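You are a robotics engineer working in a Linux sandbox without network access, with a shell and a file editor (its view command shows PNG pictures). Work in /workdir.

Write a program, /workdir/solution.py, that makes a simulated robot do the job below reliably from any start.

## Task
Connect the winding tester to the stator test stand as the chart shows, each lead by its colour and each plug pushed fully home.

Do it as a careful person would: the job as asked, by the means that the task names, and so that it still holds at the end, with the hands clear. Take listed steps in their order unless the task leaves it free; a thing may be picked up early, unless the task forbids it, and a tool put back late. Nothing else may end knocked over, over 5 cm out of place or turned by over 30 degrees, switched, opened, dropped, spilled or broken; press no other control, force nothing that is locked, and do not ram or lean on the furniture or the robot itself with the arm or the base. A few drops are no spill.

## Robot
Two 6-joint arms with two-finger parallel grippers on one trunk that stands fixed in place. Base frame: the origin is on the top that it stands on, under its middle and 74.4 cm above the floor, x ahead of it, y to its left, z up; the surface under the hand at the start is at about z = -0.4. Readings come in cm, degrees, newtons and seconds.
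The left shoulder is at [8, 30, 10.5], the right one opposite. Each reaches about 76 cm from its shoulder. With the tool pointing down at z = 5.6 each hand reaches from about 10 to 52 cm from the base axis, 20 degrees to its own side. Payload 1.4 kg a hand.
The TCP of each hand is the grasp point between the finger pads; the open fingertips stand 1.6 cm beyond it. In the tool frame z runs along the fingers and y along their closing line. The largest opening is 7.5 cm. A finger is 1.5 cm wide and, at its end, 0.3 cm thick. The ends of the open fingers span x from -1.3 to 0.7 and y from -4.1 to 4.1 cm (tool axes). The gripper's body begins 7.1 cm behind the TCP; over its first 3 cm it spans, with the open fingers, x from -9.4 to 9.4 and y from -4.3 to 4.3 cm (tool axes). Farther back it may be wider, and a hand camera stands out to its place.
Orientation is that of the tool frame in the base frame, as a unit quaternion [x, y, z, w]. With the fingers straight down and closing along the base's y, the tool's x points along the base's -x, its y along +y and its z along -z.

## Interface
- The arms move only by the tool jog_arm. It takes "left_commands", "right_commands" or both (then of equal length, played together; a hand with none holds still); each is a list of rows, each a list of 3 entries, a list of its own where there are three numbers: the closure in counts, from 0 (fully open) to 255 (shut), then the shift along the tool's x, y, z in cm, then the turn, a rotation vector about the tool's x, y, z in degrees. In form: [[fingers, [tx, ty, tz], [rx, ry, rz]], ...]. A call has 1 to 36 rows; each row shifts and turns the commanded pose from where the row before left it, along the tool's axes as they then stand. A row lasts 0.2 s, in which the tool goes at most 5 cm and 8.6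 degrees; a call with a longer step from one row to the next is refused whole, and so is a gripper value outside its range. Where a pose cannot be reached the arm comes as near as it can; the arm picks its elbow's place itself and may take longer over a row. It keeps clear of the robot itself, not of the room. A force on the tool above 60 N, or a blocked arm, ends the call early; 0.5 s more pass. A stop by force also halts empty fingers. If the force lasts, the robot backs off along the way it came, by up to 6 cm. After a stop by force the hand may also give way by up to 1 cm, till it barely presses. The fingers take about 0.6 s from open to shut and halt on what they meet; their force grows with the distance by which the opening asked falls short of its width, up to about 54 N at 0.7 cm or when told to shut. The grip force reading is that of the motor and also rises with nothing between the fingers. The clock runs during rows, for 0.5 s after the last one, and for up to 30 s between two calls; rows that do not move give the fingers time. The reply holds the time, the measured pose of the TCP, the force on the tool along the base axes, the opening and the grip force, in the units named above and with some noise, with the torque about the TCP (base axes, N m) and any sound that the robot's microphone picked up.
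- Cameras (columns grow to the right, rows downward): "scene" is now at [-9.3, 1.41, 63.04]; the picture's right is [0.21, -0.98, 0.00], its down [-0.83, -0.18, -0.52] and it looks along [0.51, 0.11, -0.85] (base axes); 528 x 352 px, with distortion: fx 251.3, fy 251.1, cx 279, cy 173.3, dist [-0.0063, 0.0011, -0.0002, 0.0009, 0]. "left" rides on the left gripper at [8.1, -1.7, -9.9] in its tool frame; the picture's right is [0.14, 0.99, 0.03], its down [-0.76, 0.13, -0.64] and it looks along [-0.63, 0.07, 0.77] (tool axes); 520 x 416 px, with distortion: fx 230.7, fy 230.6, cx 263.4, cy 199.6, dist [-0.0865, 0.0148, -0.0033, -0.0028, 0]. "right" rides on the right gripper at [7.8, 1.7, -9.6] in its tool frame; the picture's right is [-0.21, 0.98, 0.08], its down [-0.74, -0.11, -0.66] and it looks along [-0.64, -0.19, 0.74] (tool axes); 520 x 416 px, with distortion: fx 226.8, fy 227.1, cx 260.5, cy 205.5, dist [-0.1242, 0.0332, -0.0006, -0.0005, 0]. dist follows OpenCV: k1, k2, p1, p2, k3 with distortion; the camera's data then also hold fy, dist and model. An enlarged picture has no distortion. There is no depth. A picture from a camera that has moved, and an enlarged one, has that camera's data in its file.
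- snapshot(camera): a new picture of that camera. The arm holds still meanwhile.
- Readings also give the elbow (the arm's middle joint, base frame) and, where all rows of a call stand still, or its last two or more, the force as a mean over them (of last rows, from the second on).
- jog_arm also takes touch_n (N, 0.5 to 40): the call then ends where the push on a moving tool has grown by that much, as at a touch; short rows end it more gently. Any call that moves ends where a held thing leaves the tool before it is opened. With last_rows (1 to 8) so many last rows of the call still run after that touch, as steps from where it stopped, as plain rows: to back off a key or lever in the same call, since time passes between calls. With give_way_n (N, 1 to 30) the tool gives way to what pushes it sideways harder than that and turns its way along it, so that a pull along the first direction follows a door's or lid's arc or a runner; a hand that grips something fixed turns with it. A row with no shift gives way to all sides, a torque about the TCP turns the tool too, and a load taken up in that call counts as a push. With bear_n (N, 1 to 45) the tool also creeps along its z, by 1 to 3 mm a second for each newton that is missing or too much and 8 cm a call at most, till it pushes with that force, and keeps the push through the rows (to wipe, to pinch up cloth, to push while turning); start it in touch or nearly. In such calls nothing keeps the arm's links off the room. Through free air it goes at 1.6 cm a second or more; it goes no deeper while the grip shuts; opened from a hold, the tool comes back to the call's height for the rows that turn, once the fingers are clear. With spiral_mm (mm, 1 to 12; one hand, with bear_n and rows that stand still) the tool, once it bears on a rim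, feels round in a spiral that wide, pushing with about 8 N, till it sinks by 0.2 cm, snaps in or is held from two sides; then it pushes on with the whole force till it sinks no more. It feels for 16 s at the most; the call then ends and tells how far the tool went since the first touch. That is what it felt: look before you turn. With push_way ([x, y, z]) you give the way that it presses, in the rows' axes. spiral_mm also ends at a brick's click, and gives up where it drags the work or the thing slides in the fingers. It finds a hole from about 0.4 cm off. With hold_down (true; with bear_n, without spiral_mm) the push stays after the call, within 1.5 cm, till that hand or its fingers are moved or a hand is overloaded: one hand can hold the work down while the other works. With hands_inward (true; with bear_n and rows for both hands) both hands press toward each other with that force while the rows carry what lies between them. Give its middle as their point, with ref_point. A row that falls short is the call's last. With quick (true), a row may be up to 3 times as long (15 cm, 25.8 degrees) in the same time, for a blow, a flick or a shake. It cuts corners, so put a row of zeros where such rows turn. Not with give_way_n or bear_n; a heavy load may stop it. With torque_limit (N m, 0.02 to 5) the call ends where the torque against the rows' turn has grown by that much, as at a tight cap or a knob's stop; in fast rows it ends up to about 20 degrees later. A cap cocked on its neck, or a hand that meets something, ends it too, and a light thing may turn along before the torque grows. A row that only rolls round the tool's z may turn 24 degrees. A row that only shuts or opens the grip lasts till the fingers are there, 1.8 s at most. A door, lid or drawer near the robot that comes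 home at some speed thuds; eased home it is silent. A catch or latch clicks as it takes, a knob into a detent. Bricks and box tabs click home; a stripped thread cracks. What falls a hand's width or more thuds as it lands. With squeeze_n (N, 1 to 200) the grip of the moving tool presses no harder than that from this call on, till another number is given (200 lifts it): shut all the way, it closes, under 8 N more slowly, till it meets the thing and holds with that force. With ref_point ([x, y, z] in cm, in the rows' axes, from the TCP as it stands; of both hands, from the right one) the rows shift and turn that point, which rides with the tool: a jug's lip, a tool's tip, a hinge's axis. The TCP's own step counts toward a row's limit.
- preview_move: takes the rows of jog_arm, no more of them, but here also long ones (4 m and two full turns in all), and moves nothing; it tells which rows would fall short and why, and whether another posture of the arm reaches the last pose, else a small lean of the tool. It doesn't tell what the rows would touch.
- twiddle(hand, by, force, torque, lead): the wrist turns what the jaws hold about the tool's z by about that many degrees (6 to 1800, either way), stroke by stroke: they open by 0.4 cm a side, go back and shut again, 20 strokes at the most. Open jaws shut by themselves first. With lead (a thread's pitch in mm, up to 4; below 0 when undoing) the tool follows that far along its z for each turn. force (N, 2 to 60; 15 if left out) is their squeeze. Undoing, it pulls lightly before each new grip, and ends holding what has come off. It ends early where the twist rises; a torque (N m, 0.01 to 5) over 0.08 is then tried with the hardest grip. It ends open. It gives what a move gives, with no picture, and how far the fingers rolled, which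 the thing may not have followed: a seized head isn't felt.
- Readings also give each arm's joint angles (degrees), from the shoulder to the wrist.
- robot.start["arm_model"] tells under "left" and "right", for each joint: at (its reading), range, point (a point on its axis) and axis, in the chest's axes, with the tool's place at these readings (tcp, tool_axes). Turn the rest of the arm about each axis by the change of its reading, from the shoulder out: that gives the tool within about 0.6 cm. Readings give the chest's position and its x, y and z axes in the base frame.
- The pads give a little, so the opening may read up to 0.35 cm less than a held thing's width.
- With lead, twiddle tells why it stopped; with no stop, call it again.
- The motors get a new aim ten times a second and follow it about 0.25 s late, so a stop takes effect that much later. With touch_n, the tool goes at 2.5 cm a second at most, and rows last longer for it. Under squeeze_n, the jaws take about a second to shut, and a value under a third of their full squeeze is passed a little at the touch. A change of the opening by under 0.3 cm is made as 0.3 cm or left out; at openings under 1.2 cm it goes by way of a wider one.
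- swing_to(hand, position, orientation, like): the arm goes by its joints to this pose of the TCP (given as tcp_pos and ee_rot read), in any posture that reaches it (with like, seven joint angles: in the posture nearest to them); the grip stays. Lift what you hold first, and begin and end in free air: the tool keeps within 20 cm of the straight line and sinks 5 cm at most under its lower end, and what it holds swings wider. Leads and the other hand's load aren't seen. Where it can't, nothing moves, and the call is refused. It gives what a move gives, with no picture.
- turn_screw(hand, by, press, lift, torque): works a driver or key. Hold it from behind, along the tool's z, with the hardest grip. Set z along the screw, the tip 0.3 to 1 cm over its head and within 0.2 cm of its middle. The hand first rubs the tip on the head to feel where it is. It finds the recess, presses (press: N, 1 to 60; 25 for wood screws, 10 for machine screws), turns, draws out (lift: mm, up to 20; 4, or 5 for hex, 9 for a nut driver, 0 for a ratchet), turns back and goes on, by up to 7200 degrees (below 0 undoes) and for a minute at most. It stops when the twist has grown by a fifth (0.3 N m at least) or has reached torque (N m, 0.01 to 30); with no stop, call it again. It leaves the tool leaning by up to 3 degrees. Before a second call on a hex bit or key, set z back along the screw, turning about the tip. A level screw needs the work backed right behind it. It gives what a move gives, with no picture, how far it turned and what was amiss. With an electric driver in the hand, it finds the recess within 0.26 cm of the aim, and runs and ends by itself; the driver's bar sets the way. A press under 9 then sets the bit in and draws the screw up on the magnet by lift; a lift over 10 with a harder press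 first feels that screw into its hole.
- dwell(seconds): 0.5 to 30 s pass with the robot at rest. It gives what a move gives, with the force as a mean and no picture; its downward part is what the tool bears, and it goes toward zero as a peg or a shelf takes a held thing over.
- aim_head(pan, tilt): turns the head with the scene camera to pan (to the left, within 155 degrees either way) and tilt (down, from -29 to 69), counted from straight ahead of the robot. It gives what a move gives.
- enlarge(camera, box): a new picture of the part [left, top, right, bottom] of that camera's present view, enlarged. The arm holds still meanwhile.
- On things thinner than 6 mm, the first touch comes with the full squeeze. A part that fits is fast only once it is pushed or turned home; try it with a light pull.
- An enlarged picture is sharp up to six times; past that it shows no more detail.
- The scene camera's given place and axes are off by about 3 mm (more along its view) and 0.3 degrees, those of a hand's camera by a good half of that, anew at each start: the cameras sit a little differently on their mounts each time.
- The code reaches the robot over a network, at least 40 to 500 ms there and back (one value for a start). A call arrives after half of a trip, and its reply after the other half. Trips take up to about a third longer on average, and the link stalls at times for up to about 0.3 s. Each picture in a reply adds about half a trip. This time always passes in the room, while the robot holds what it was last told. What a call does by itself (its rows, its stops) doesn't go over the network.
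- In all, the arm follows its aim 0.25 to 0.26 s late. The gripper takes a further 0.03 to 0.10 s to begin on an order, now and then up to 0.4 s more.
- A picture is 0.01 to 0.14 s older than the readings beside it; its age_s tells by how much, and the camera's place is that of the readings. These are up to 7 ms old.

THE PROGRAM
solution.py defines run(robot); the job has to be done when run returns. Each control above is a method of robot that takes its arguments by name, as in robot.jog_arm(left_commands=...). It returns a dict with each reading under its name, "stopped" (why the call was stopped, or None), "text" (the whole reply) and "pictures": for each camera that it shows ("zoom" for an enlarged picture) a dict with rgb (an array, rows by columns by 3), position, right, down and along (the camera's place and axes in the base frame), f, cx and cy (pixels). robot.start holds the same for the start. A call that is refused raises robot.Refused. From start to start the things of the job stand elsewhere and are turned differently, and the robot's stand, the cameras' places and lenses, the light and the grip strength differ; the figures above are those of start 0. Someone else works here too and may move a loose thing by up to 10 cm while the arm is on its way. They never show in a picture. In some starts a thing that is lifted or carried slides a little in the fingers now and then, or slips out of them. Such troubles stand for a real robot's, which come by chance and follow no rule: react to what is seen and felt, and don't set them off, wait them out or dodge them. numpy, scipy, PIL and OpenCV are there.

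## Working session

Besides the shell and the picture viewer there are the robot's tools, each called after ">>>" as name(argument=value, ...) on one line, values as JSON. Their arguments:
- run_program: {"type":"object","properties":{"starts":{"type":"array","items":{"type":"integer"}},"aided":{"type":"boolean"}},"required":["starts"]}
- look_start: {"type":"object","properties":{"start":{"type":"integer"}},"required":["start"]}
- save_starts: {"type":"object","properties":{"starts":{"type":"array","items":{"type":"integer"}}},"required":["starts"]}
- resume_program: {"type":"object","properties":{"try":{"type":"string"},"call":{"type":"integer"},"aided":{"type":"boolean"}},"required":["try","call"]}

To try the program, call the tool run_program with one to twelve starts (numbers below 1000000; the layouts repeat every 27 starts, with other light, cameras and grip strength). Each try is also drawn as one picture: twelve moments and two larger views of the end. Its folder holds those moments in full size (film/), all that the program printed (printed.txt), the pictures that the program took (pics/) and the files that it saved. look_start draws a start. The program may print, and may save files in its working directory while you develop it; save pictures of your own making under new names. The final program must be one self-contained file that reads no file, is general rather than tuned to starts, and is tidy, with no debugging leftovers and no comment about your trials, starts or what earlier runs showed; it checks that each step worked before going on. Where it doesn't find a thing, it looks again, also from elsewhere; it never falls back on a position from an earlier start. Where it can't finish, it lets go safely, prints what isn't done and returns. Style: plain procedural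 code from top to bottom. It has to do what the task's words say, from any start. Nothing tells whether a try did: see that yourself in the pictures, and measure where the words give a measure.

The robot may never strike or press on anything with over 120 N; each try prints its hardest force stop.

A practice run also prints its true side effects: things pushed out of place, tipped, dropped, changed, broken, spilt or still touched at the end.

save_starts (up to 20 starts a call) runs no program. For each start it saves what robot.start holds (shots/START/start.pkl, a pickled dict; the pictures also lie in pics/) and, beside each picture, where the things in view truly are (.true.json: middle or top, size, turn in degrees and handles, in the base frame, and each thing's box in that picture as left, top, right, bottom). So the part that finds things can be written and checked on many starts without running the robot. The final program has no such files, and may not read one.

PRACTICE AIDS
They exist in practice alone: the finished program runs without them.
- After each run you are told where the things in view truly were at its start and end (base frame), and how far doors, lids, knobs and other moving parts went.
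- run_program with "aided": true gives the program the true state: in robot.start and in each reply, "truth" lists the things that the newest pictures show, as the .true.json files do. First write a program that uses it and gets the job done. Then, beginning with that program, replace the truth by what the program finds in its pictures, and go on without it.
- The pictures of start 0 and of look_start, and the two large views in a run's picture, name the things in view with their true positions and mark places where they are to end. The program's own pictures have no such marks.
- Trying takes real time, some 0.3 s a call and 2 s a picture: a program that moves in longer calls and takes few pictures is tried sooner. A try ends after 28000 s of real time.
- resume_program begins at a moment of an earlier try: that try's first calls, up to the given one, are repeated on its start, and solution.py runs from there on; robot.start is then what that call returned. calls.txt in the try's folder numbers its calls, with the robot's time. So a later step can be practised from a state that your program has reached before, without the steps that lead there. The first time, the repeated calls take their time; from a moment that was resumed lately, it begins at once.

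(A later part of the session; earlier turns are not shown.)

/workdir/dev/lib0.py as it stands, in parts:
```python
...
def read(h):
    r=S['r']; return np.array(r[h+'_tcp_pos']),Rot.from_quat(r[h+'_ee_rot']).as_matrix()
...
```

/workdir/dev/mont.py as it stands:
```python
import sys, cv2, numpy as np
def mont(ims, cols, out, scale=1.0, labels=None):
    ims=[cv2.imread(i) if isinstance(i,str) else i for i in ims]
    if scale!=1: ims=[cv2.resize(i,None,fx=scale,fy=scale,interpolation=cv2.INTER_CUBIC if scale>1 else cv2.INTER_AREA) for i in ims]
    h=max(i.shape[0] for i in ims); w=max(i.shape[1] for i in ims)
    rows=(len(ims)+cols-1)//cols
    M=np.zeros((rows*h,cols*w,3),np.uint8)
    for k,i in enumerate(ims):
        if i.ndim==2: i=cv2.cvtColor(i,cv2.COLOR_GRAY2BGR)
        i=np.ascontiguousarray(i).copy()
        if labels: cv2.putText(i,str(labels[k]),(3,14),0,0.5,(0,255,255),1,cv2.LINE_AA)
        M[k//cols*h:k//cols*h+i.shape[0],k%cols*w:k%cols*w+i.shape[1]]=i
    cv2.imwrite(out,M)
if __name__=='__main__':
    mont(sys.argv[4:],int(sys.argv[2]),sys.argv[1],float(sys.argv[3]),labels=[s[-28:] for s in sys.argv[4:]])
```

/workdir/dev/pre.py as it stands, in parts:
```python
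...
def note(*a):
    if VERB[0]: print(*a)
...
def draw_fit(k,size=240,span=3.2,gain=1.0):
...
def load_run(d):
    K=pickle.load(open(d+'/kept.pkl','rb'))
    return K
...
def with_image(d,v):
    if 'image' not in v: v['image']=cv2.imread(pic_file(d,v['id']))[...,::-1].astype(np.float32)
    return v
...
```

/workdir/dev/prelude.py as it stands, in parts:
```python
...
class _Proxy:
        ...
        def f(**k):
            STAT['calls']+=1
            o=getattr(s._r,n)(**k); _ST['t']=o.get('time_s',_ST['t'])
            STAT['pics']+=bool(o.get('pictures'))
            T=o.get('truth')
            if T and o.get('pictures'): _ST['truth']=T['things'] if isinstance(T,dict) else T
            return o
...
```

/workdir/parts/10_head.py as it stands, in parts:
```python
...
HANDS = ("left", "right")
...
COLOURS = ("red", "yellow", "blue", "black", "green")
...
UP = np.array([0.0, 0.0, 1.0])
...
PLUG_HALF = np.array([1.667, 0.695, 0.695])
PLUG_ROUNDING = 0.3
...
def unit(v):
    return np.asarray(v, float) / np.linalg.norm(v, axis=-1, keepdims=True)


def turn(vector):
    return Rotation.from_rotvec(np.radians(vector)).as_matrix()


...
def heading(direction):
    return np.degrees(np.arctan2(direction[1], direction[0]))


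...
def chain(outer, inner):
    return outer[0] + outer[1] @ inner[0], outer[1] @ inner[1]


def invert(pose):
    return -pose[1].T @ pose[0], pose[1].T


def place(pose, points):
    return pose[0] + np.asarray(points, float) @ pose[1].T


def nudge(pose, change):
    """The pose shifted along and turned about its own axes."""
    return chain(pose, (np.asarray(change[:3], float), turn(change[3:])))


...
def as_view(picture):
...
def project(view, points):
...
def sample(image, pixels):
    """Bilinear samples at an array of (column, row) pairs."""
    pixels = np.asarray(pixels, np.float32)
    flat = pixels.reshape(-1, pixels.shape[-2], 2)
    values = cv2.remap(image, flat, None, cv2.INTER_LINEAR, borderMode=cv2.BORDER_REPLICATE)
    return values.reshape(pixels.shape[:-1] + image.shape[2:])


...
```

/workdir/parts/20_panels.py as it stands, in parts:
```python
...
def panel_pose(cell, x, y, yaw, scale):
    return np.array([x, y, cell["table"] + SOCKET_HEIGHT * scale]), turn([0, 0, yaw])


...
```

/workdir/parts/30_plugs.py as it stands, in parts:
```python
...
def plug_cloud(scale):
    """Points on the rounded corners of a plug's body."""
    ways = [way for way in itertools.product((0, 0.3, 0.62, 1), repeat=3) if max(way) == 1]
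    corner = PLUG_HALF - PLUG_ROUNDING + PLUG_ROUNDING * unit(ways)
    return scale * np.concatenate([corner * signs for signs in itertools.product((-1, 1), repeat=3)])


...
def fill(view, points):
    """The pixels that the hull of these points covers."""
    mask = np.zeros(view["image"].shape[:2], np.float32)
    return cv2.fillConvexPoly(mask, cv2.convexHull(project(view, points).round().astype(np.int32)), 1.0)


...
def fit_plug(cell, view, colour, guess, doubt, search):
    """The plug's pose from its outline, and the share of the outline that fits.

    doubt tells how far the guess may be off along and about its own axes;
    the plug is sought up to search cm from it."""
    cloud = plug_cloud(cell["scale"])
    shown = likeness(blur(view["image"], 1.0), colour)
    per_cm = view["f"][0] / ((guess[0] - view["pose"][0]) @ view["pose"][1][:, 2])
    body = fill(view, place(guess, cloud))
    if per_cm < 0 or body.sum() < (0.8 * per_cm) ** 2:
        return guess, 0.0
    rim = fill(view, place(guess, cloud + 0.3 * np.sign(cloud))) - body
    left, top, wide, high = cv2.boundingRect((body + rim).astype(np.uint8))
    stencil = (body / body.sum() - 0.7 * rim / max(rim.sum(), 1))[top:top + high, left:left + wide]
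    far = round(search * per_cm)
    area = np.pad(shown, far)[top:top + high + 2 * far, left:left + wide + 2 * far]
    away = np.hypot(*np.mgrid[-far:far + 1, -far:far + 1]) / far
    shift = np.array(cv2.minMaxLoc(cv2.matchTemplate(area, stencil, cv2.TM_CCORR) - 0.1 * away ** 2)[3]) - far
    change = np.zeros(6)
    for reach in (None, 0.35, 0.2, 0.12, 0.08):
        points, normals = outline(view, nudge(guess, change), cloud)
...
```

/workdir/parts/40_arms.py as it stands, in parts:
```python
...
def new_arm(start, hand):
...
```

```bash
cd /workdir && cat > dev/lg.sh <<'EOF'
#!/bin/bash
# lg.sh run from to [extra exclusion]
awk -F'[[ ]' -v a=$2 -v b=$3 '{if ($0 ~ /^\[[0-9]+ /) c=$2+0} c>=a && c<=b' runs/$1/log.txt | grep -vE "drive|settle|travel|arm fit|sighting|follow t|follow s${4:+|$4}" | sed -E 's/  +/ /g; s/np.float64//g; s/array//g' | cut -c1-170
EOF
chmod +x dev/lg.sh; dev/lg.sh 016_start0 34 999; for s in 5 7 14; do echo; dev/lg.sh 016_start$s 34 999 "sight|candidate|ready|line|rel "; done
```

```text
[34 53s] #### ROUND 1 {'tester': {}, 'stand': {}}
[43 53s] candidate green [ 29.63 -30.18 0.13] -86.59 1.26 0.90
[44 53s] candidate green [43.34 18.94 0.13] 75.10 1.26 0.86
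[44 53s] ready? [0.02 0.19] 2.49
[44 53s] ready? [0.4 0.4] 1.51
[44 53s] == PLUG green stand
[46 64s] sight green 2.00 0 off [ 0.48 -0.49 -0.18] [-1.69 -1.95 1.96] 0.66
[50 70s] sight green 0.80 0 off [0.03 0.01 0.09] [-0.59 -1.36 -3.19] 0.70
[53 74s] sight green 0.50 0 off [-0.02 -0.14 -0.02] [-0.04 0.38 -4.43] 0.54
[53 74s] rel [0.08 0.05 0.17] [-1.8, -0.9, 0.7]
[57 82s] held green [-0.08 -0.1 0.05] 0.46
[60 85s] line [-1.19 0.22 0.26]
[63 89s] line [-0.34 -0.1 -0.08]
[66 93s] line [-0.27 -0.02 0.15]
[69 97s] line [-0.44 0.03 -0.07]
[72 102s] line [-0.3 0.2 0.21]
[75 106s] line [-0.36 0.1 0.07]
[78 110s] line [-0.42 0.04 -0.01]
[80 113s] FED green stand guess [-0.2 0. 0. ] tip [ 0.4 -0.01 -0.06]
[84 118s] PULSE green stand 8 [ 0.48 -0.02 -0.03] [ 0.1 -0.22 0.05 0.17 0.32 -0.31] False
[87 122s] PULSE green stand 11 [ 0.7 0. -0.03] [ 0.1 -0.21 0.05 0.11 0.37 -0.31] False
[90 127s] PULSE green stand 14 [ 1.07 -0. -0.03] [ 0.07 -0.13 0.08 0.17 0.31 -0.22] False
[93 131s] PULSE green stand 17 [ 1.11 0.01 -0.04] [ 0.11 -0.19 0.03 0.13 0.32 -0.38] False
[96 136s] PULSE green stand 20 [ 1.18 0. -0.04] [ 0.09 -0.17 0.04 0.13 0.24 -0.32] False
[99 140s] PULSE green stand 24 [ 1.21 0.02 -0.04] [ 0.42 0.03 0.06 0.11 0.22 -1.25] False
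[102 146s] PULSE green stand 28 [ 1.26 0.03 -0.02] [ 2.11 0.06 0.08 0.03 0.24 -5.01] False
[105 151s] PULSE green stand 33 [1.36 0.04 0.01] [ 4.1 -0.41 0.07 0.18 0.32 -8.67] False
[105 151s] PLUGGED green stand False
[108 157s] #### ROUND 2 {'tester': {}, 'stand': {'green': False}}
[111 161s] seat stand green 0.35 [-0.63 -0.13 0.38] 0.89
[118 161s] candidate green [45.03 21.01 0.13] 74.47 1.26 0.86
[118 161s] ready? [-0.59 -0.09] 3.31
[118 161s] grip [((0.8280925028221172), 'left', ([[ 0., 0., -12., 0.]]))]
[118 161s] == RELAY green tester left
[120 171s] sight green 2.00 0 off [ 0.23 0.56 -0.75] [-1.37 -0.17 -1.39] 0.83
[124 177s] sight green 0.80 0 off [0.21 0.03 0.14] [-1.26 -0.39 0.43] 0.84
[128 183s] sight green 0.50 0 off [-0.31 0.04 0.09] [-0.28 0.14 -0.46] 0.84
[128 183s] rel [0.02 0.37 0.45] [-2.9, 1.3, 5.6]
[130 187s] spot [37.5 31.5 60. ] 3.92 1.77
[134 198s] #### ROUND 3 {'tester': {}, 'stand': {'green': False}}
[137 200s] seat stand green 0.34 [-0.92 -0.12 0.25] 0.90
[144 200s] candidate green [37.92 31.19 0.13] 59.84 1.25 0.90
[144 200s] ready? [1. 1.] 2.24
[144 200s] == PLUG green tester
[146 210s] sight green 2.00 0 off [ 0.6 0.91 -0.28] [ 0.57 1.07 -1.85] 0.67
[148 212s] sight green 0.80 0 off [-0.2 -0.01 -0.41] [0.44 0.44 1.82] 0.42
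[148 212s] TAKE FAILED 3.57
[150 217s] SETBACK green
[150 217s] #### ROUND 4 {'tester': {}, 'stand': {'green': False}}
[153 219s] seat stand green 0.35 [-1.08 -0.13 0.25] 0.89
[160 219s] candidate green [37.92 31.19 0.13] 59.87 1.25 0.90
[160 219s] ready? [1. 1.] 2.08
[160 219s] == PLUG green tester
[162 229s] sight green 2.00 0 off [ 0.58 0.87 -0.24] [ 0.42 1.14 -1.86] 0.68
[166 234s] sight green 0.80 0 off [-0.12 0.01 -0.42] [0.35 0.48 1.83] 0.42
[166 234s] TAKE FAILED 3.57
[168 239s] SETBACK green
[168 239s] #### ROUND 5 {'tester': {}, 'stand': {'green': False}}
[168 239s] END real 325.81 cpu 29.78

[34 47s] #### ROUND 1 {'tester': {}, 'stand': {}}
[44 47s] grip [((1.2480000715255737), 'left', ([[ 0., 14., -12., 0.]]))]
[44 47s] grip [((0.5302581418105171), 'right', ([[180., 28., 0., 0.]]))]
[44 47s] == RELAY blue tester left
[56 69s] spot [40. 36.5 75. ] 0.64 2.46
[60 78s] #### ROUND 2 {'tester': {}, 'stand': {}}
[71 81s] grip [((1.7280000715255737), 'left', ([[ 0., 14., 0., 0.]]))]
[71 81s] grip [((0.5886123555560103), 'right', ([[180., 28., 0., 0.]]))]
[71 81s] == RELAY blue tester left
[83 103s] spot [35. 31.5 45. ] 2.48 1.52
[87 112s] #### ROUND 3 {'tester': {}, 'stand': {}}
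[98 114s] grip [((1.4880000667572022), 'left', ([[ 0. , 14. , 0. , -0.8]]))]
[98 114s] grip [((0.6421978426641733), 'right', ([[180., 28., 0., 0.]]))]
[98 114s] == RELAY blue tester left
[108 132s] spot [40. 34. 45.] 1.13 2.11
[112 141s] SETBACK blue
[112 141s] #### ROUND 4 {'tester': {}, 'stand': {}}
[123 144s] == PLUG blue tester
[136 166s] held blue [-0. 0.34 -0.04] 0.45
[147 181s] FED blue tester guess [-0.2 0. 0. ] tip [ 0.48 -0.02 -0.03]
[151 186s] PULSE blue tester 8 [ 0.85 -0.01 -0.01] [ 0.12 0.1 0.06 0.05 -0.22 0.31] False
[154 190s] PULSE blue tester 11 [ 1.19 -0.01 -0.01] [ 0.08 0.11 0.07 0.13 -0.22 0.33] False
[157 194s] PULSE blue tester 14 [ 1.4 -0.01 -0.01] [ 0.07 0.02 0.06 0.1 -0.21 0.17] False
[160 199s] PULSE blue tester 17 [ 1.59 -0.01 -0.01] [ 0.09 0.03 0.07 0.05 -0.2 0.25] True
[160 199s] PLUGGED blue tester True
[163 204s] #### ROUND 5 {'tester': {'blue': True}, 'stand': {}}
[163 204s] END real 288.45 cpu 34.22

[34 47s] #### ROUND 1 {'tester': {}, 'stand': {}}
[44 47s] grip [((1.2480000715255737), 'left', ([[ 0., 14., -12., 0.]]))]
[44 47s] grip [((0.9290429698285289), 'right', ([[0., 0., 0., 0.]]))]
[44 47s] == RELAY blue tester left
[56 70s] spot [30. 31.5 60. ] 1.95 2.33
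[60 79s] #### ROUND 2 {'tester': {}, 'stand': {}}
[71 82s] grip [((1.7040000715255736), 'left', ([[0., 0., 0., 0.]]))]
[71 82s] grip [((1.7280000715255737), 'right', ([[ 0., 14., 0., 0.]]))]
[71 82s] == RELAY green stand right
[83 104s] spot [ 37.5 -29. -60. ] 0.83 2.95
[87 114s] #### ROUND 3 {'tester': {}, 'stand': {}}
[98 116s] == PLUG green stand
[108 136s] held green [ 0.08 0.06 -0.21] 0.49
[122 152s] FED green stand guess [-0.2 0. 0. ] tip [ 0.54 0.26 -0.2 ]
[126 156s] PULSE green stand 8 [ 0.52 0.23 -0.65] [ 0.08 -0.11 0.02 0.18 0.21 -0.41] False
[129 160s] PULSE green stand 11 [ 0.58 -0.3 -1.26] [ 0.01 -0.04 0.03 0.22 0.24 -0.28] False
[132 164s] PULSE green stand 14 [ 0.63 -0.76 -1.72] [-0.06 0. 0.04 0.19 0.34 -0.12] False
[135 168s] PULSE green stand 17 [ 0.58 -1.15 -2.18] [-0.03 0.05 0.03 0.21 0.26 -0.26] False
[138 172s] PULSE green stand 20 [ 0.61 -1.37 -2.59] [-0.11 0.14 0.05 0.21 0.26 -0.07] False
[141 176s] PULSE green stand 24 [ 0.62 -1.59 -2.93] [ 0.02 -0.05 0.05 0.18 0.4 -0.34] False
[144 181s] PULSE green stand 28 [ 0.63 -1.53 -3.29] [-0.06 0.07 0.04 0.19 0.38 -0.23] False
[147 185s] PULSE green stand 33 [ 0.63 -1.51 -3.46] [ 0.36 0.11 0.05 0.22 0.42 -1.36] False
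[147 185s] PLUGGED green stand False
[150 191s] #### ROUND 4 {'tester': {}, 'stand': {'green': False}}
[153 195s] seat stand green 0.00 [0. 0. 0.] 0.00
[160 195s] grip [((1.7040000715255736), 'left', ([[0., 0., 0., 0.]]))]
[160 195s] == RELAY green tester left
[172 217s] spot [40. 26.5 60. ] 1.00 2.80
[176 227s] #### ROUND 5 {'tester': {}, 'stand': {'green': False}}
[176 227s] END real 331.12 cpu 29.14

[34 54s] #### ROUND 1 {'tester': {}, 'stand': {}}
[44 54s] grip [((1.316958604358635), 'left', ([[ 0. , 14. , 0. , 0.8]]))]
[44 54s] grip [((1.5681666889190673), 'right', ([[0., 0., 0., 0.]]))]
[44 54s] == RELAY blue stand right
[55 78s] spot [ 27.5 -39. -75. ] 1.35 3.19
[59 88s] #### ROUND 2 {'tester': {}, 'stand': {}}
[70 91s] == PLUG blue stand
[82 116s] held blue [ 0.19 0. -0.04] 0.45
[90 126s] FED blue stand guess [-0.2 0. 0. ] tip [ 0.61 -0. -0.35]
[94 131s] PULSE blue stand 8 [ 0.84 -0.07 -0.37] [ 0.03 -0.05 0.1 -0.02 0.08 -0.02] False
[97 136s] PULSE blue stand 11 [ 1.22 -0.07 -0.37] [ 0.05 -0.07 0.07 0.02 0.1 -0.09] False
[100 140s] PULSE blue stand 14 [ 1.32 -0.07 -0.4 ] [ 0.03 0.05 0.09 -0.06 0.04 0.08] False
[103 145s] PULSE blue stand 17 [ 1.4 -0.08 -0.41] [ 0.08 -0.04 0.1 0.03 0.07 0.03] False
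[106 150s] PULSE blue stand 20 [ 1.47 -0.08 -0.43] [ 0.2 -0.05 0.11 0.05 -0.03 0.43] False
[109 155s] PULSE blue stand 24 [ 1.61 -0.09 -0.43] [ 0.34 -0.19 0.08 0.11 0.06 0.68] False
[112 160s] PULSE blue stand 28 [ 1.62 -0.09 -0.45] [ 0.81 -0.18 0.09 0.04 0.08 1.69] False
[115 166s] PULSE blue stand 33 [ 1.72 -0.11 -0.46] [ 1.5 -0.4 0.1 0.1 0.05 2.69] False
[115 166s] PLUGGED blue stand False
[118 171s] #### ROUND 3 {'tester': {}, 'stand': {'blue': False}}
[121 174s] seat stand blue 0.47 [2.86 0.02 0.23] 0.89
[128 174s] grip [((0.21155784071832873), 'left', ([[ 0. , 28. , -24. , -0.8]]))]
[128 174s] == RELAY blue tester left
[140 199s] spot [25. -6. 0.] 2.85 2.31
[144 211s] #### ROUND 4 {'tester': {}, 'stand': {'blue': False}}
[147 215s] seat stand blue 0.47 [3.18 0.02 0.25] 0.89
[154 215s] grip [((1.5360000715255737), 'left', ([[ 0., -14., 0., 0.]]))]
[154 215s] == RELAY blue tester left
[165 239s] spot [25. -1. 0.] 2.62 1.40
[169 250s] #### ROUND 5 {'tester': {}, 'stand': {'blue': False}}
[169 250s] END real 368.99 cpu 30.51
```

```bash
cd /workdir && cat > dev/fits.py <<'EOF'
exec(open('/workdir/dev/pre.py').read())
# fits.py cols size run:lo-hi ... [expr]
cols,size=int(sys.argv[1]),int(sys.argv[2]); ims=[];labs=[]
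ex=[a for a in sys.argv[3:] if "k[" in a]
for a in sys.argv[3:]:
    if a in ex: continue
    r,rng=a.split(':')
    for d in sorted(glob.glob('runs/'+r)):
        KK=load_run(d)
        for part in rng.split(','):
            lo,hi=map(int,(part.split('-')*2)[:2] if '-' not in part else part.split('-'))
            for k in KK:
                if k['kind']=='fit' and lo<=k['call']<=hi and all(eval(e) for e in ex):
                    with_image(d,k['view']); ims.append(draw_fit(k,size,2.2,.7)); labs.append(f"{d.split('start')[1]}:{k['call']}")
mont(ims,cols,'view/m1.png',1,labs)
EOF
python3 dev/fits.py 6 300 016_start0:46-57,146-148 016_start5:124-136,162 016_start7:99-108 016_start14:71-82,120-121
```

```text
(no output)
```

View /workdir/view/m1.png

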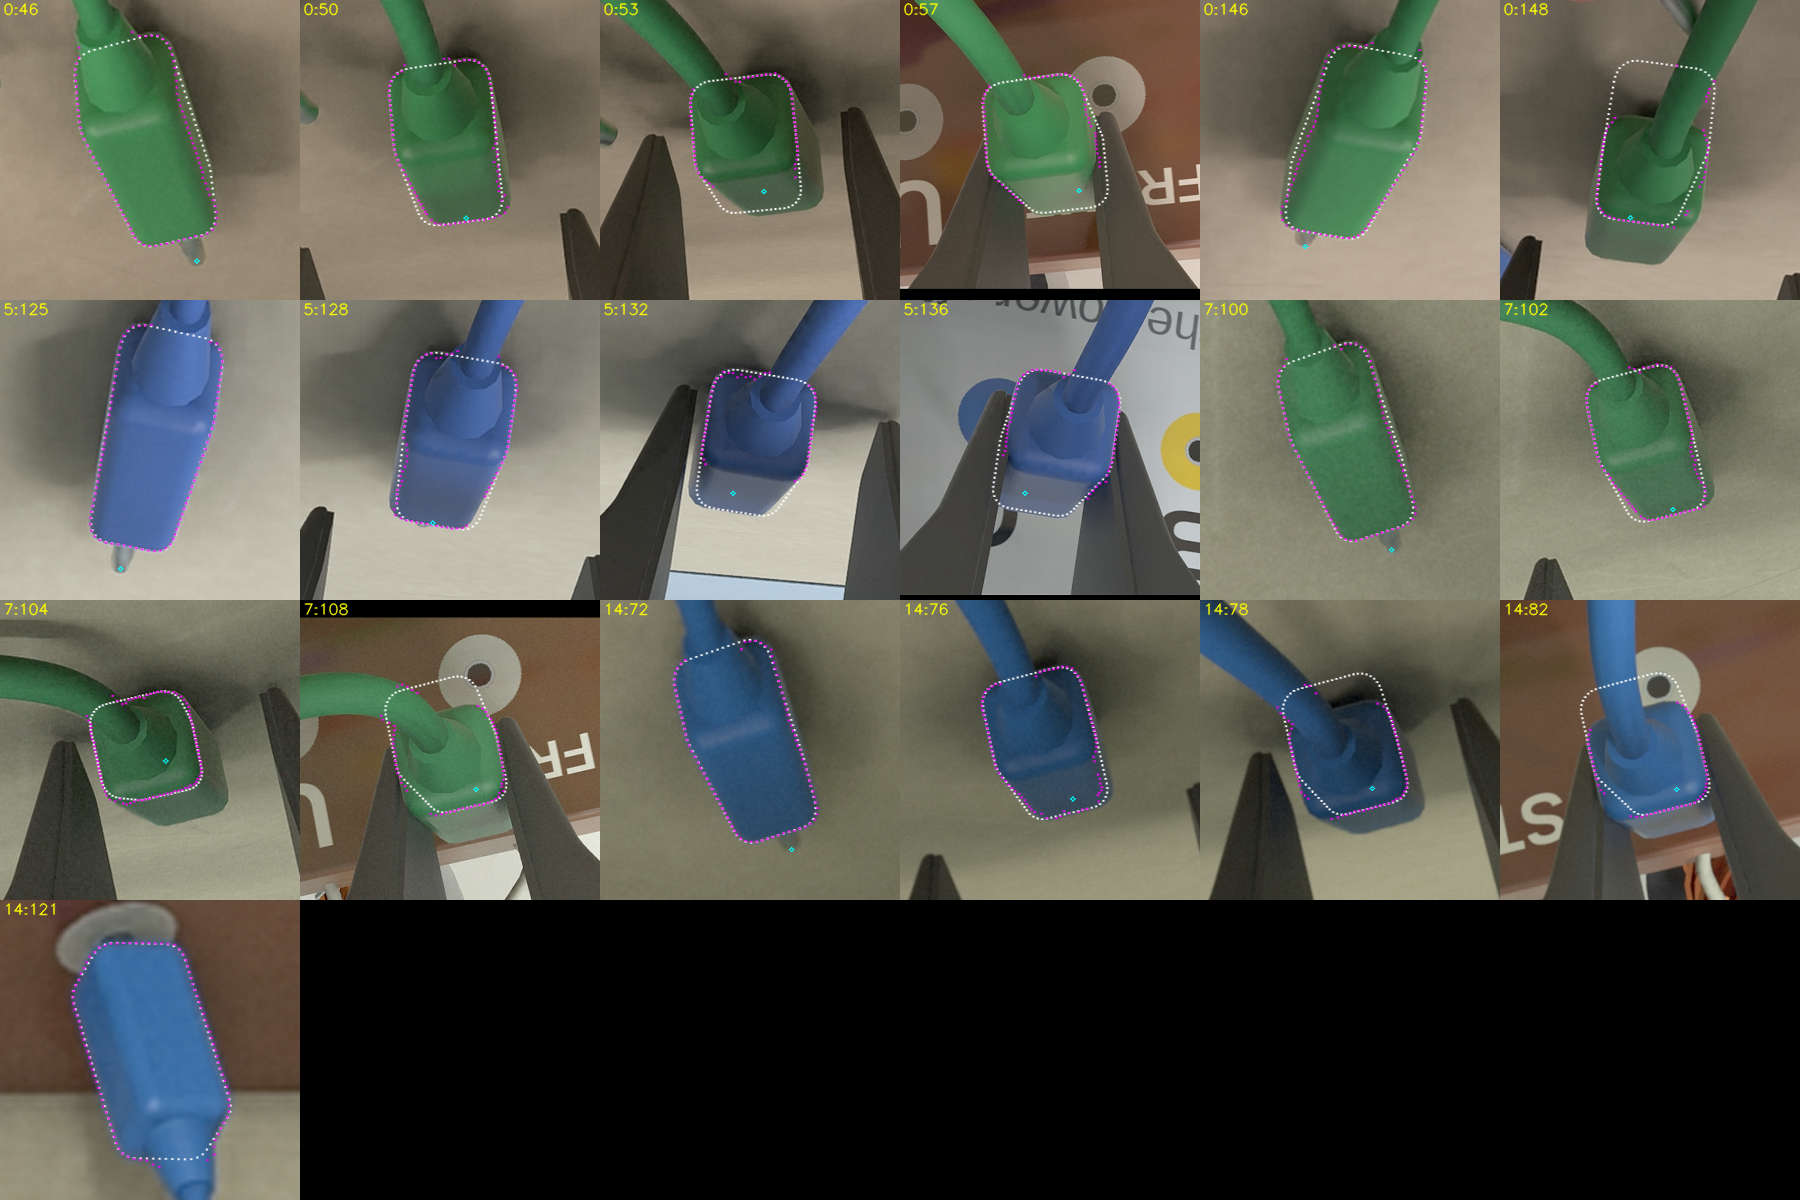

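```bash
cd /workdir && dev/lg.sh 016_start5 34 123 "sight|line|rel |grip" | head -40; python3 - <<'EOF'
import sys; sys.path.insert(0,'dev')
from mont import mont
import glob,cv2
F=sorted(glob.glob('runs/016_start5/map_*.jpg'))+sorted(glob.glob('runs/016_start14/map_*.jpg'))+sorted(glob.glob('runs/016_start0/map_*.jpg'))[2:3]
mont([cv2.imread(f)[:520,50:1050] for f in F],3,'view/m1.png',.55,[f[9:] for f in F])
EOF
```

```text
[34 47s] #### ROUND 1 {'tester': {}, 'stand': {}}
[43 47s] candidate blue [45.6 39.72 0.14] 81.61 1.27 0.89
[44 47s] candidate blue [ 36.65 -11.36 0.14] -100.15 1.25 0.86
[44 47s] ready? [-1.08 -0.26] 0.21
[44 47s] ready? [-7.75 -7.75] 0.84
[44 47s] == RELAY blue tester left
[56 69s] spot [40. 36.5 75. ] 0.64 2.46
[60 78s] #### ROUND 2 {'tester': {}, 'stand': {}}
[70 81s] candidate blue [ 36.56 -11.74 0.14] -100.40 1.26 0.87
[71 81s] candidate blue [39.78 37.23 0.14] 70.22 1.26 0.90
[71 81s] ready? [1. 1.] 0.16
[71 81s] ready? [-7.75 -7.75] 0.89
[71 81s] == RELAY blue tester left
[83 103s] spot [35. 31.5 45. ] 2.48 1.52
[87 112s] #### ROUND 3 {'tester': {}, 'stand': {}}
[97 114s] candidate blue [34.22 33.25 0.14] 53.07 1.25 0.89
[98 114s] candidate blue [ 36.55 -11.84 0.14] -104.24 1.22 0.84
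[98 114s] ready? [1. 1.] 0.00
[98 114s] ready? [-7.75 -7.75] 1.03
[98 114s] == RELAY blue tester left
[108 132s] spot [40. 34. 45.] 1.13 2.11
[112 141s] SETBACK blue
[112 141s] #### ROUND 4 {'tester': {}, 'stand': {}}
[122 144s] candidate blue [ 36.56 -12.12 0.14] -111.99 1.24 0.87
[123 144s] candidate blue [39.48 34.5 0.14] 45.02 1.20 0.89
[123 144s] ready? [1. 1.] 2.76
[123 144s] == PLUG blue tester
```

View /workdir/view/m1.png

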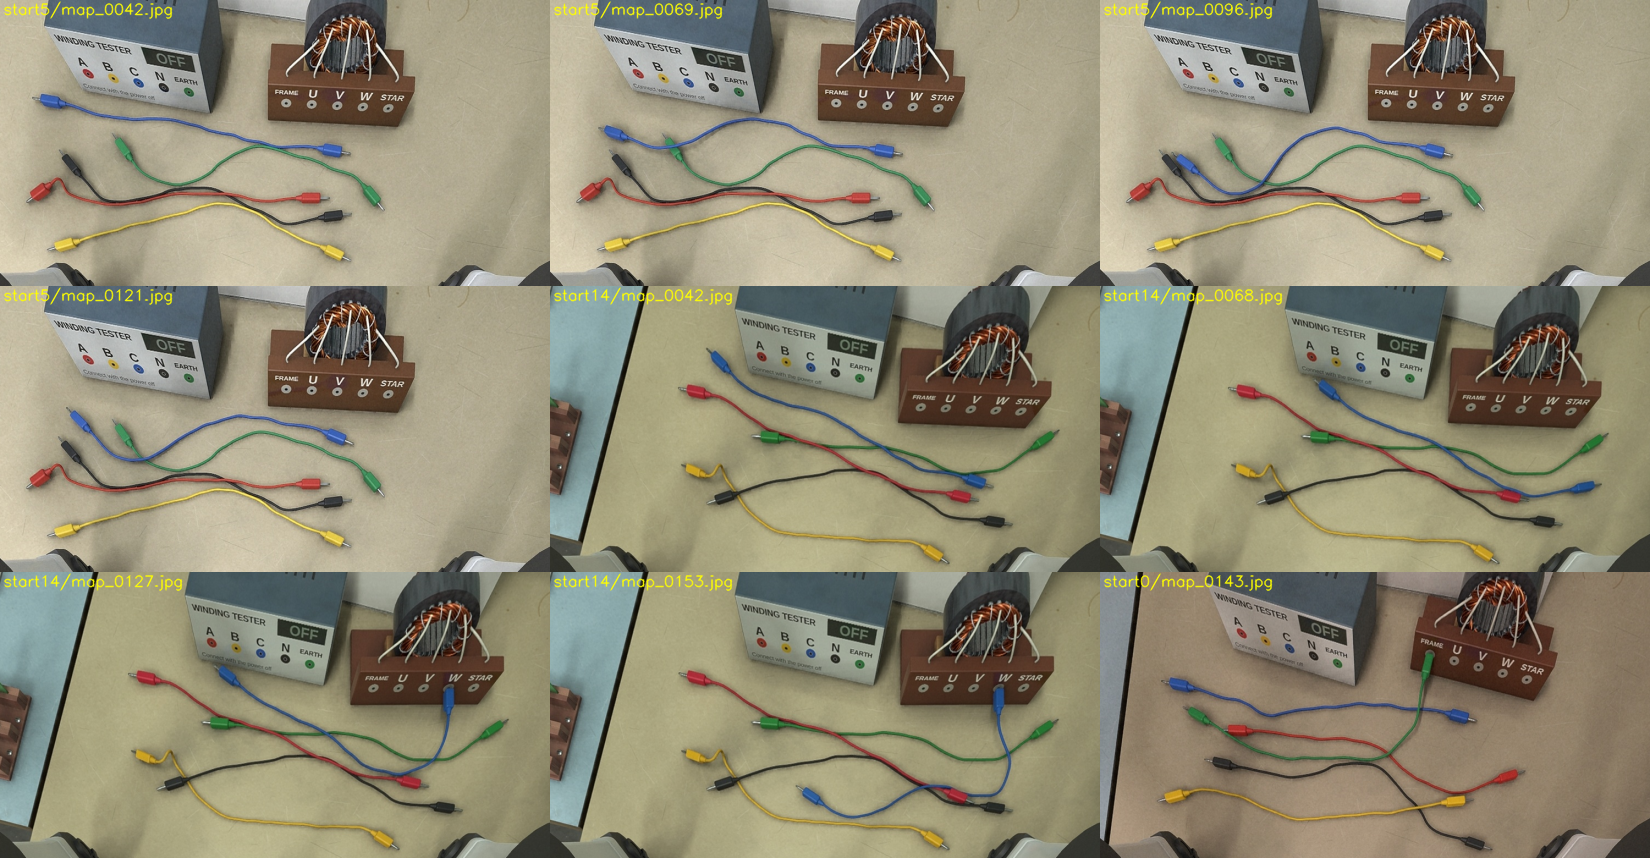

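```bash
cd /workdir && python3 - <<'EOF'
p='parts/30_plugs.py'; s=open(p).read()
s=s.replace('''    the plug is sought up to search cm from it."""
    cloud = plug_cloud(cell["scale"])
''','''    the plug is sought up to search cm from it. Seen from behind, its long faces
    mirror the room, so that only its rear face counts."""
    cloud = whole = plug_cloud(cell["scale"])
    if unit(guess[0] - view["pose"][0]) @ guess[1][:, 0] > 0.89:
        cloud = whole[whole[:, 0] < 0]
''')
s=s.replace('''    rim = fill(view, place(guess, cloud + 0.3 * np.sign(cloud))) - body
''','''    rim = fill(view, place(guess, whole + 0.3 * np.sign(whole))) - fill(view, place(guess, whole))
''')
open(p,'w').write(s)
p='dev/fits.py'; s=open(p).read()
s=s.replace("with_image(d,k['view']); ","with_image(d,k['view']); k=refit(k); ")
s=s.replace('''{k['call']}")''','''{k['call']} {k.get('q','')}")''')
s=s.replace("ex=[a","""def refit(k):
    if not os.environ.get('REFIT'): return k
    p,q=fit_plug({'scale':k['scale']},k['view'],k['colour'],k['guess'],k['doubt'],k['search'])
    return dict(KEPT[-1],call=k['call'],q=f"{q:.2f} {chain(invert(k['guess']),p)[0]}")
ex=[a""")
open(p,'w').write(s)
EOF
REFIT=1 python3 dev/fits.py 6 300 016_start0:50-57,148 016_start5:128-136,162 016_start7:102-108 016_start14:76-82
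```

```text
(no output)
```

View /workdir/view/m1.png

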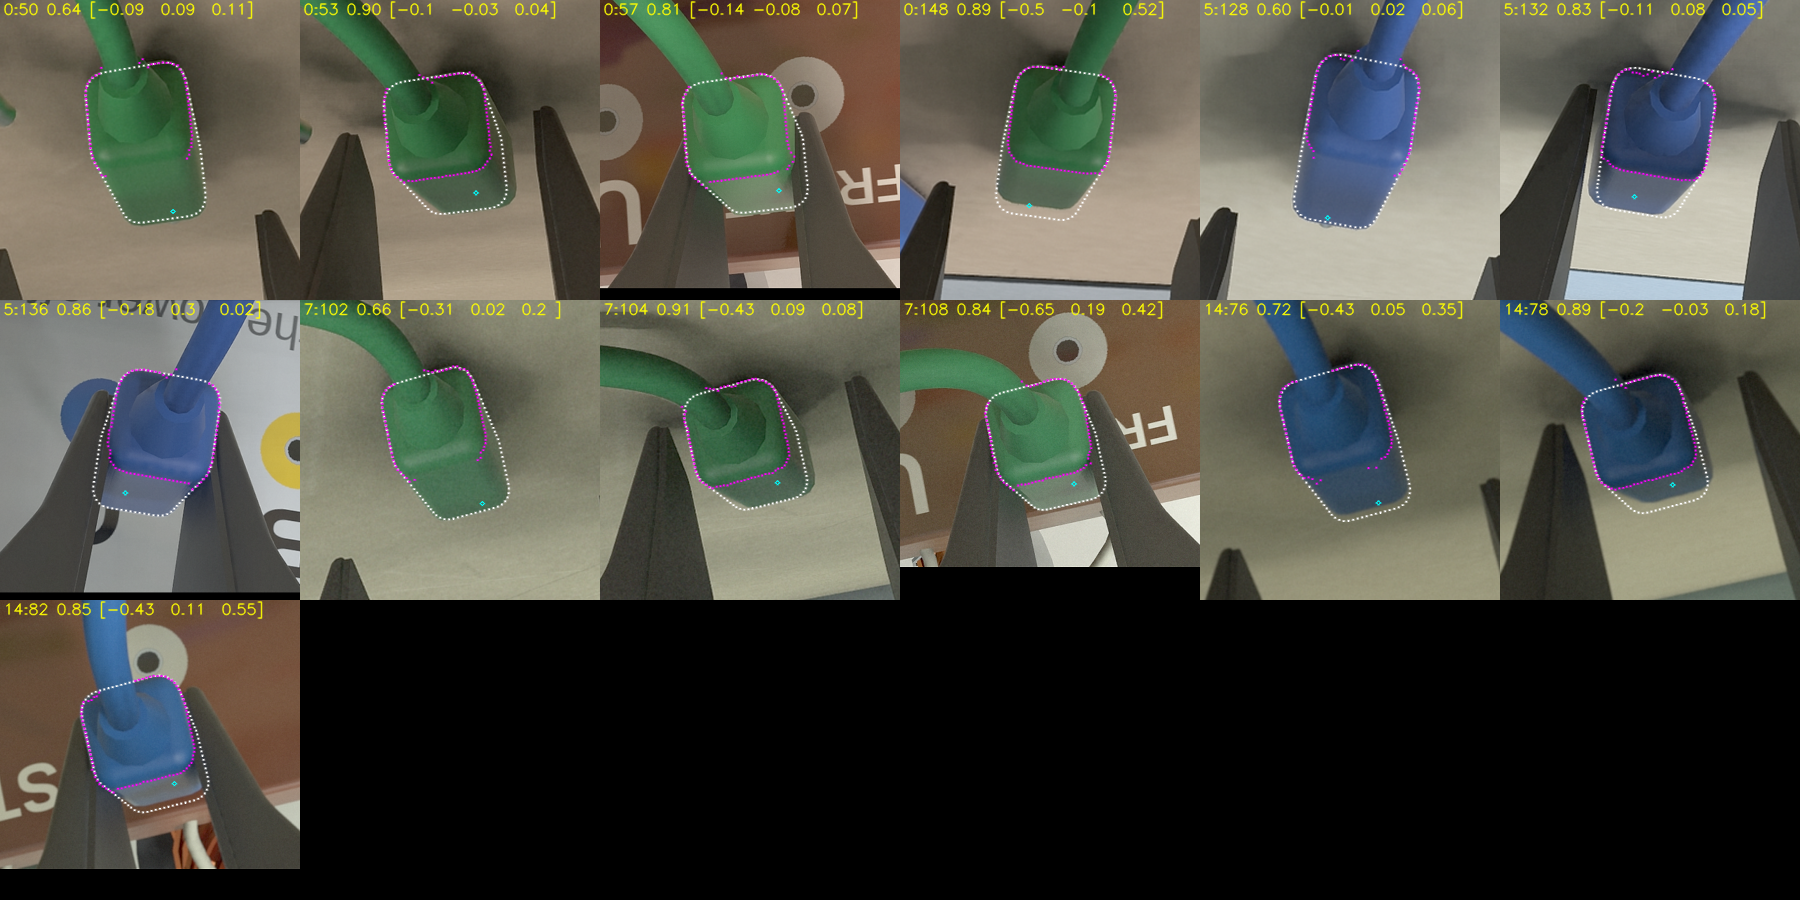

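```bash
cd /workdir && cat >> parts/30_plugs.py <<'EOF'
def fit_pitch(cell, view, pose, doubt):
    """Tips a plug that is seen from behind about its rear face, till its top ends where the picture shows."""
    pitches = np.arange(-9, 9.01, 0.1)
    rear = np.array([(PLUG_ROUNDING - PLUG_HALF[0]) * cell["scale"], 0, 0])
    poses = [chain(nudge(pose, [*rear, 0, -pitch, 0]), (-rear, np.eye(3))) for pitch in pitches]
    edge = np.outer(np.linspace(-0.3, 0.3, 25), [0, 1, 0]) + PLUG_HALF[2] * cell["scale"] * UP
    pixels = project(view, [place(each, edge - rear) for each in poses])
    start = project(view, place(pose, edge + rear))
    beyond = (pixels - start)[:, 0] @ unit(pixels[-1, 0] - pixels[0, 0]) > 0.3 * np.linalg.norm(start[-1] - start[0])
    slope = np.linalg.norm(np.median(ndimage.gaussian_filter1d(
        np.log(sample(view["image"], pixels) + 20), 2.0, axis=0, order=1), axis=1), axis=1) * beyond
    earlier = np.maximum.accumulate(np.r_[np.zeros(8), slope[:-8]])
    score = slope / (earlier + 0.004) * np.exp(-0.5 * (pitches / doubt) ** 2)
    best = (score * (slope == ndimage.maximum_filter1d(slope, 9))).argmax()
    note("pitch", pitches[best], score[best], slope[best] * 100)  #DBG
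    amend(pose=poses[best] if score[best] > 1.0 else pose)  #DBG
    return poses[best] if score[best] > 1.0 else pose


EOF
cat >> dev/pre.py <<'EOF'
def amend(**k): KEPT[-1].update(k)
EOF
cat >> dev/prelude.py <<'EOF'
def amend(**k): _KEPT[-1].update(k)
EOF
python3 - <<'EOF'
p='dev/fits.py'; s=open(p).read()
s=s.replace("    return dict(KEPT[-1]","    if unit(p[0]-k['view']['pose'][0])@p[1][:,0]>.89: fit_pitch({'scale':k['scale']},k['view'],p,4)\n    return dict(KEPT[-1]")
open(p,'w').write(s)
EOF
REFIT=1 python3 dev/fits.py 6 250 016_start0:53-57,148 016_start5:132-136,162 016_start7:104-108 016_start14:78-82 012_start0:72-75
```

```text
pitch 0.49999999999996625 7.782470805216292 10.290215
pitch 1.1999999999999638 15.819061472660566 14.766045
pitch -3.700000000000019 7.535071086396832 13.754228
pitch -0.5000000000000302 14.583950655923518 16.863451
pitch 0.29999999999996696 9.091209894617018 11.534782
pitch 0.09999999999996767 12.214534827643252 12.905
pitch 0.29999999999996696 7.783619211623123 8.5836935
pitch -3.0000000000000213 3.033053668175528 9.254753
pitch -2.200000000000024 7.004807154057152 11.840462
pitch 0.3999999999999666 10.252408309420092 7.7794185
pitch -1.400000000000027 14.279646330018355 11.843087
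```

View /workdir/view/m1.png

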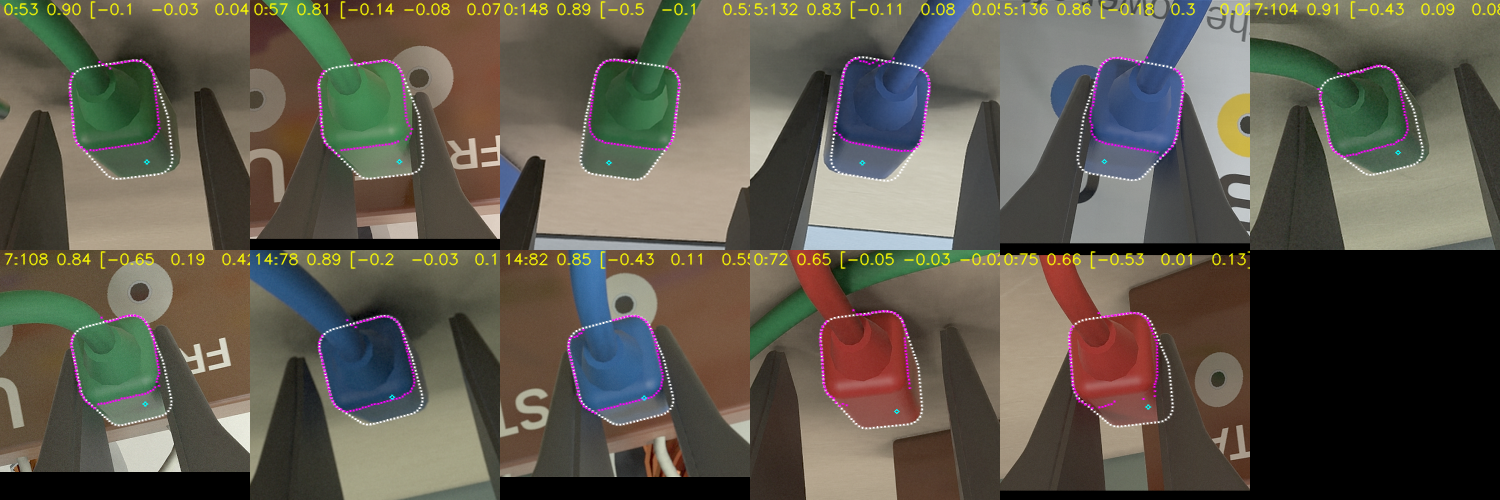

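```bash
cd /workdir && cat > dev/lay.py <<'EOF'
def true_things(s):
    out={}
    for c in ('scene','left','right'):
        for t in json.load(open(f'/workdir/shots/{s}/pics/000_{c}.true.json'))['things']:
            out[(t['name'],tuple(t['centre']))]=t
    return list(out.values())
def true_cell(s):
    st=pickle.load(open(f'/workdir/shots/{s}/start.pkl','rb')); T=true_things(s)
    cell={'reply':st,'devices':{},'snaps':0,'lenses':{c:as_view(p) for c,p in st['pictures'].items()}}
    for h in HANDS: cell[h]=new_arm(st,h)
    cell['table']=min(t['foot_top_z'][0] for t in T if t['name'].endswith('plug'))
    for t in T:
        k={'winding tester':'tester','stator test stand':'stand'}.get(t['name'])
        if k:
            sc=max(t['size'][:2])/24; yaw=t['yaw']+90; c=np.array(t['centre'])-turn([0,0,yaw])[:,0]*6.5*sc
            cell['scale']=sc; cell['devices'][k]=dict(kind=k,scale=sc,plugged={},pose=panel_pose(cell,c[0],c[1],yaw,sc),hand='left' if k=='tester' else 'right',sockets=dict(zip(COLOURS,range(5) if k=='tester' else (1,2,3,4,0))),tilt=t.get('tilt'))
    return cell,T
LAYOUTS=list(range(16))+[43]+list(range(17,27))
EOF
cat > dev/c5.py <<'EOF'
exec(open('/workdir/dev/pre.py').read()); exec(open('/workdir/dev/lay.py').read())
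for s in LAYOUTS:
    cell,T=true_cell(s)
    print(s,*[f"{k} {d['pose'][0][:2].round()} {heading(d['pose'][1][:,0]):.0f} t{d['tilt']} s{d['scale']:.2f}" for k,d in sorted(cell['devices'].items())])
EOF
python3 dev/c5.py; ls runs/016_start0/film | head -20
```

```text
0 stand [ 40. -19.] -6 t0 s0.97
1 tester [42. 10.] 7 t3 s0.95
2 stand [ 41. -14.] -7 t0 s0.94
3 stand [ 41. -24.] 1 t2 s0.98
4 stand [ 47. -21.] 4 t0 s1.00
5 stand [ 43. -12.] -3 t0 s1.00 tester [46. 22.] -10 t0 s1.00
6 stand [ 41. -25.] 3 t0 s0.97
7 tester [46. 19.] -10 t0 s0.93
8 stand [ 39. -20.] -20 t0 s0.99
9 tester [43. 11.] 14 t0 s0.98
10 stand [ 41. -15.] -11 t0 s0.96 tester [45. 12.] -2 t0 s0.96
11 stand [ 41. -15.] 13 t0 s0.95 tester [45. 17.] -3 t0 s0.95
12 stand [ 43. -26.] -8 t0 s0.92
13 stand [ 44. -14.] -14 t0 s0.94
14 stand [ 39. -26.] -2 t0 s0.97
15 stand [ 45. -26.] 14 t0 s0.95
43 stand [ 44. -22.] 17 t0 s0.96
17 stand [ 42. -26.] -11 t0 s0.93
18 stand [ 44. -24.] -2 t0 s0.97
19 stand [ 39. -27.] -11 t0 s0.97
20 stand [ 39. -25.] 3 t0 s0.93
21 stand [ 44. -18.] -13 t0 s0.97
22 stand [ 40. -23.] -23 t0 s0.94
23 stand [ 47. -15.] -5 t0 s0.93
24 stand [ 39. -24.] 2 t0 s0.92
25 stand [ 39. -27.] 4 t0 s0.97
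26 stand [ 40. -15.] -15 t0 s0.97
00_0s.png
01_16s.png
02_37s.png
03_55s.png
04_72s.png
05_92s.png
06_104s.png
07_125s.png
08_148s.png
09_177s.png
10_210s.png
11_239s.png
```

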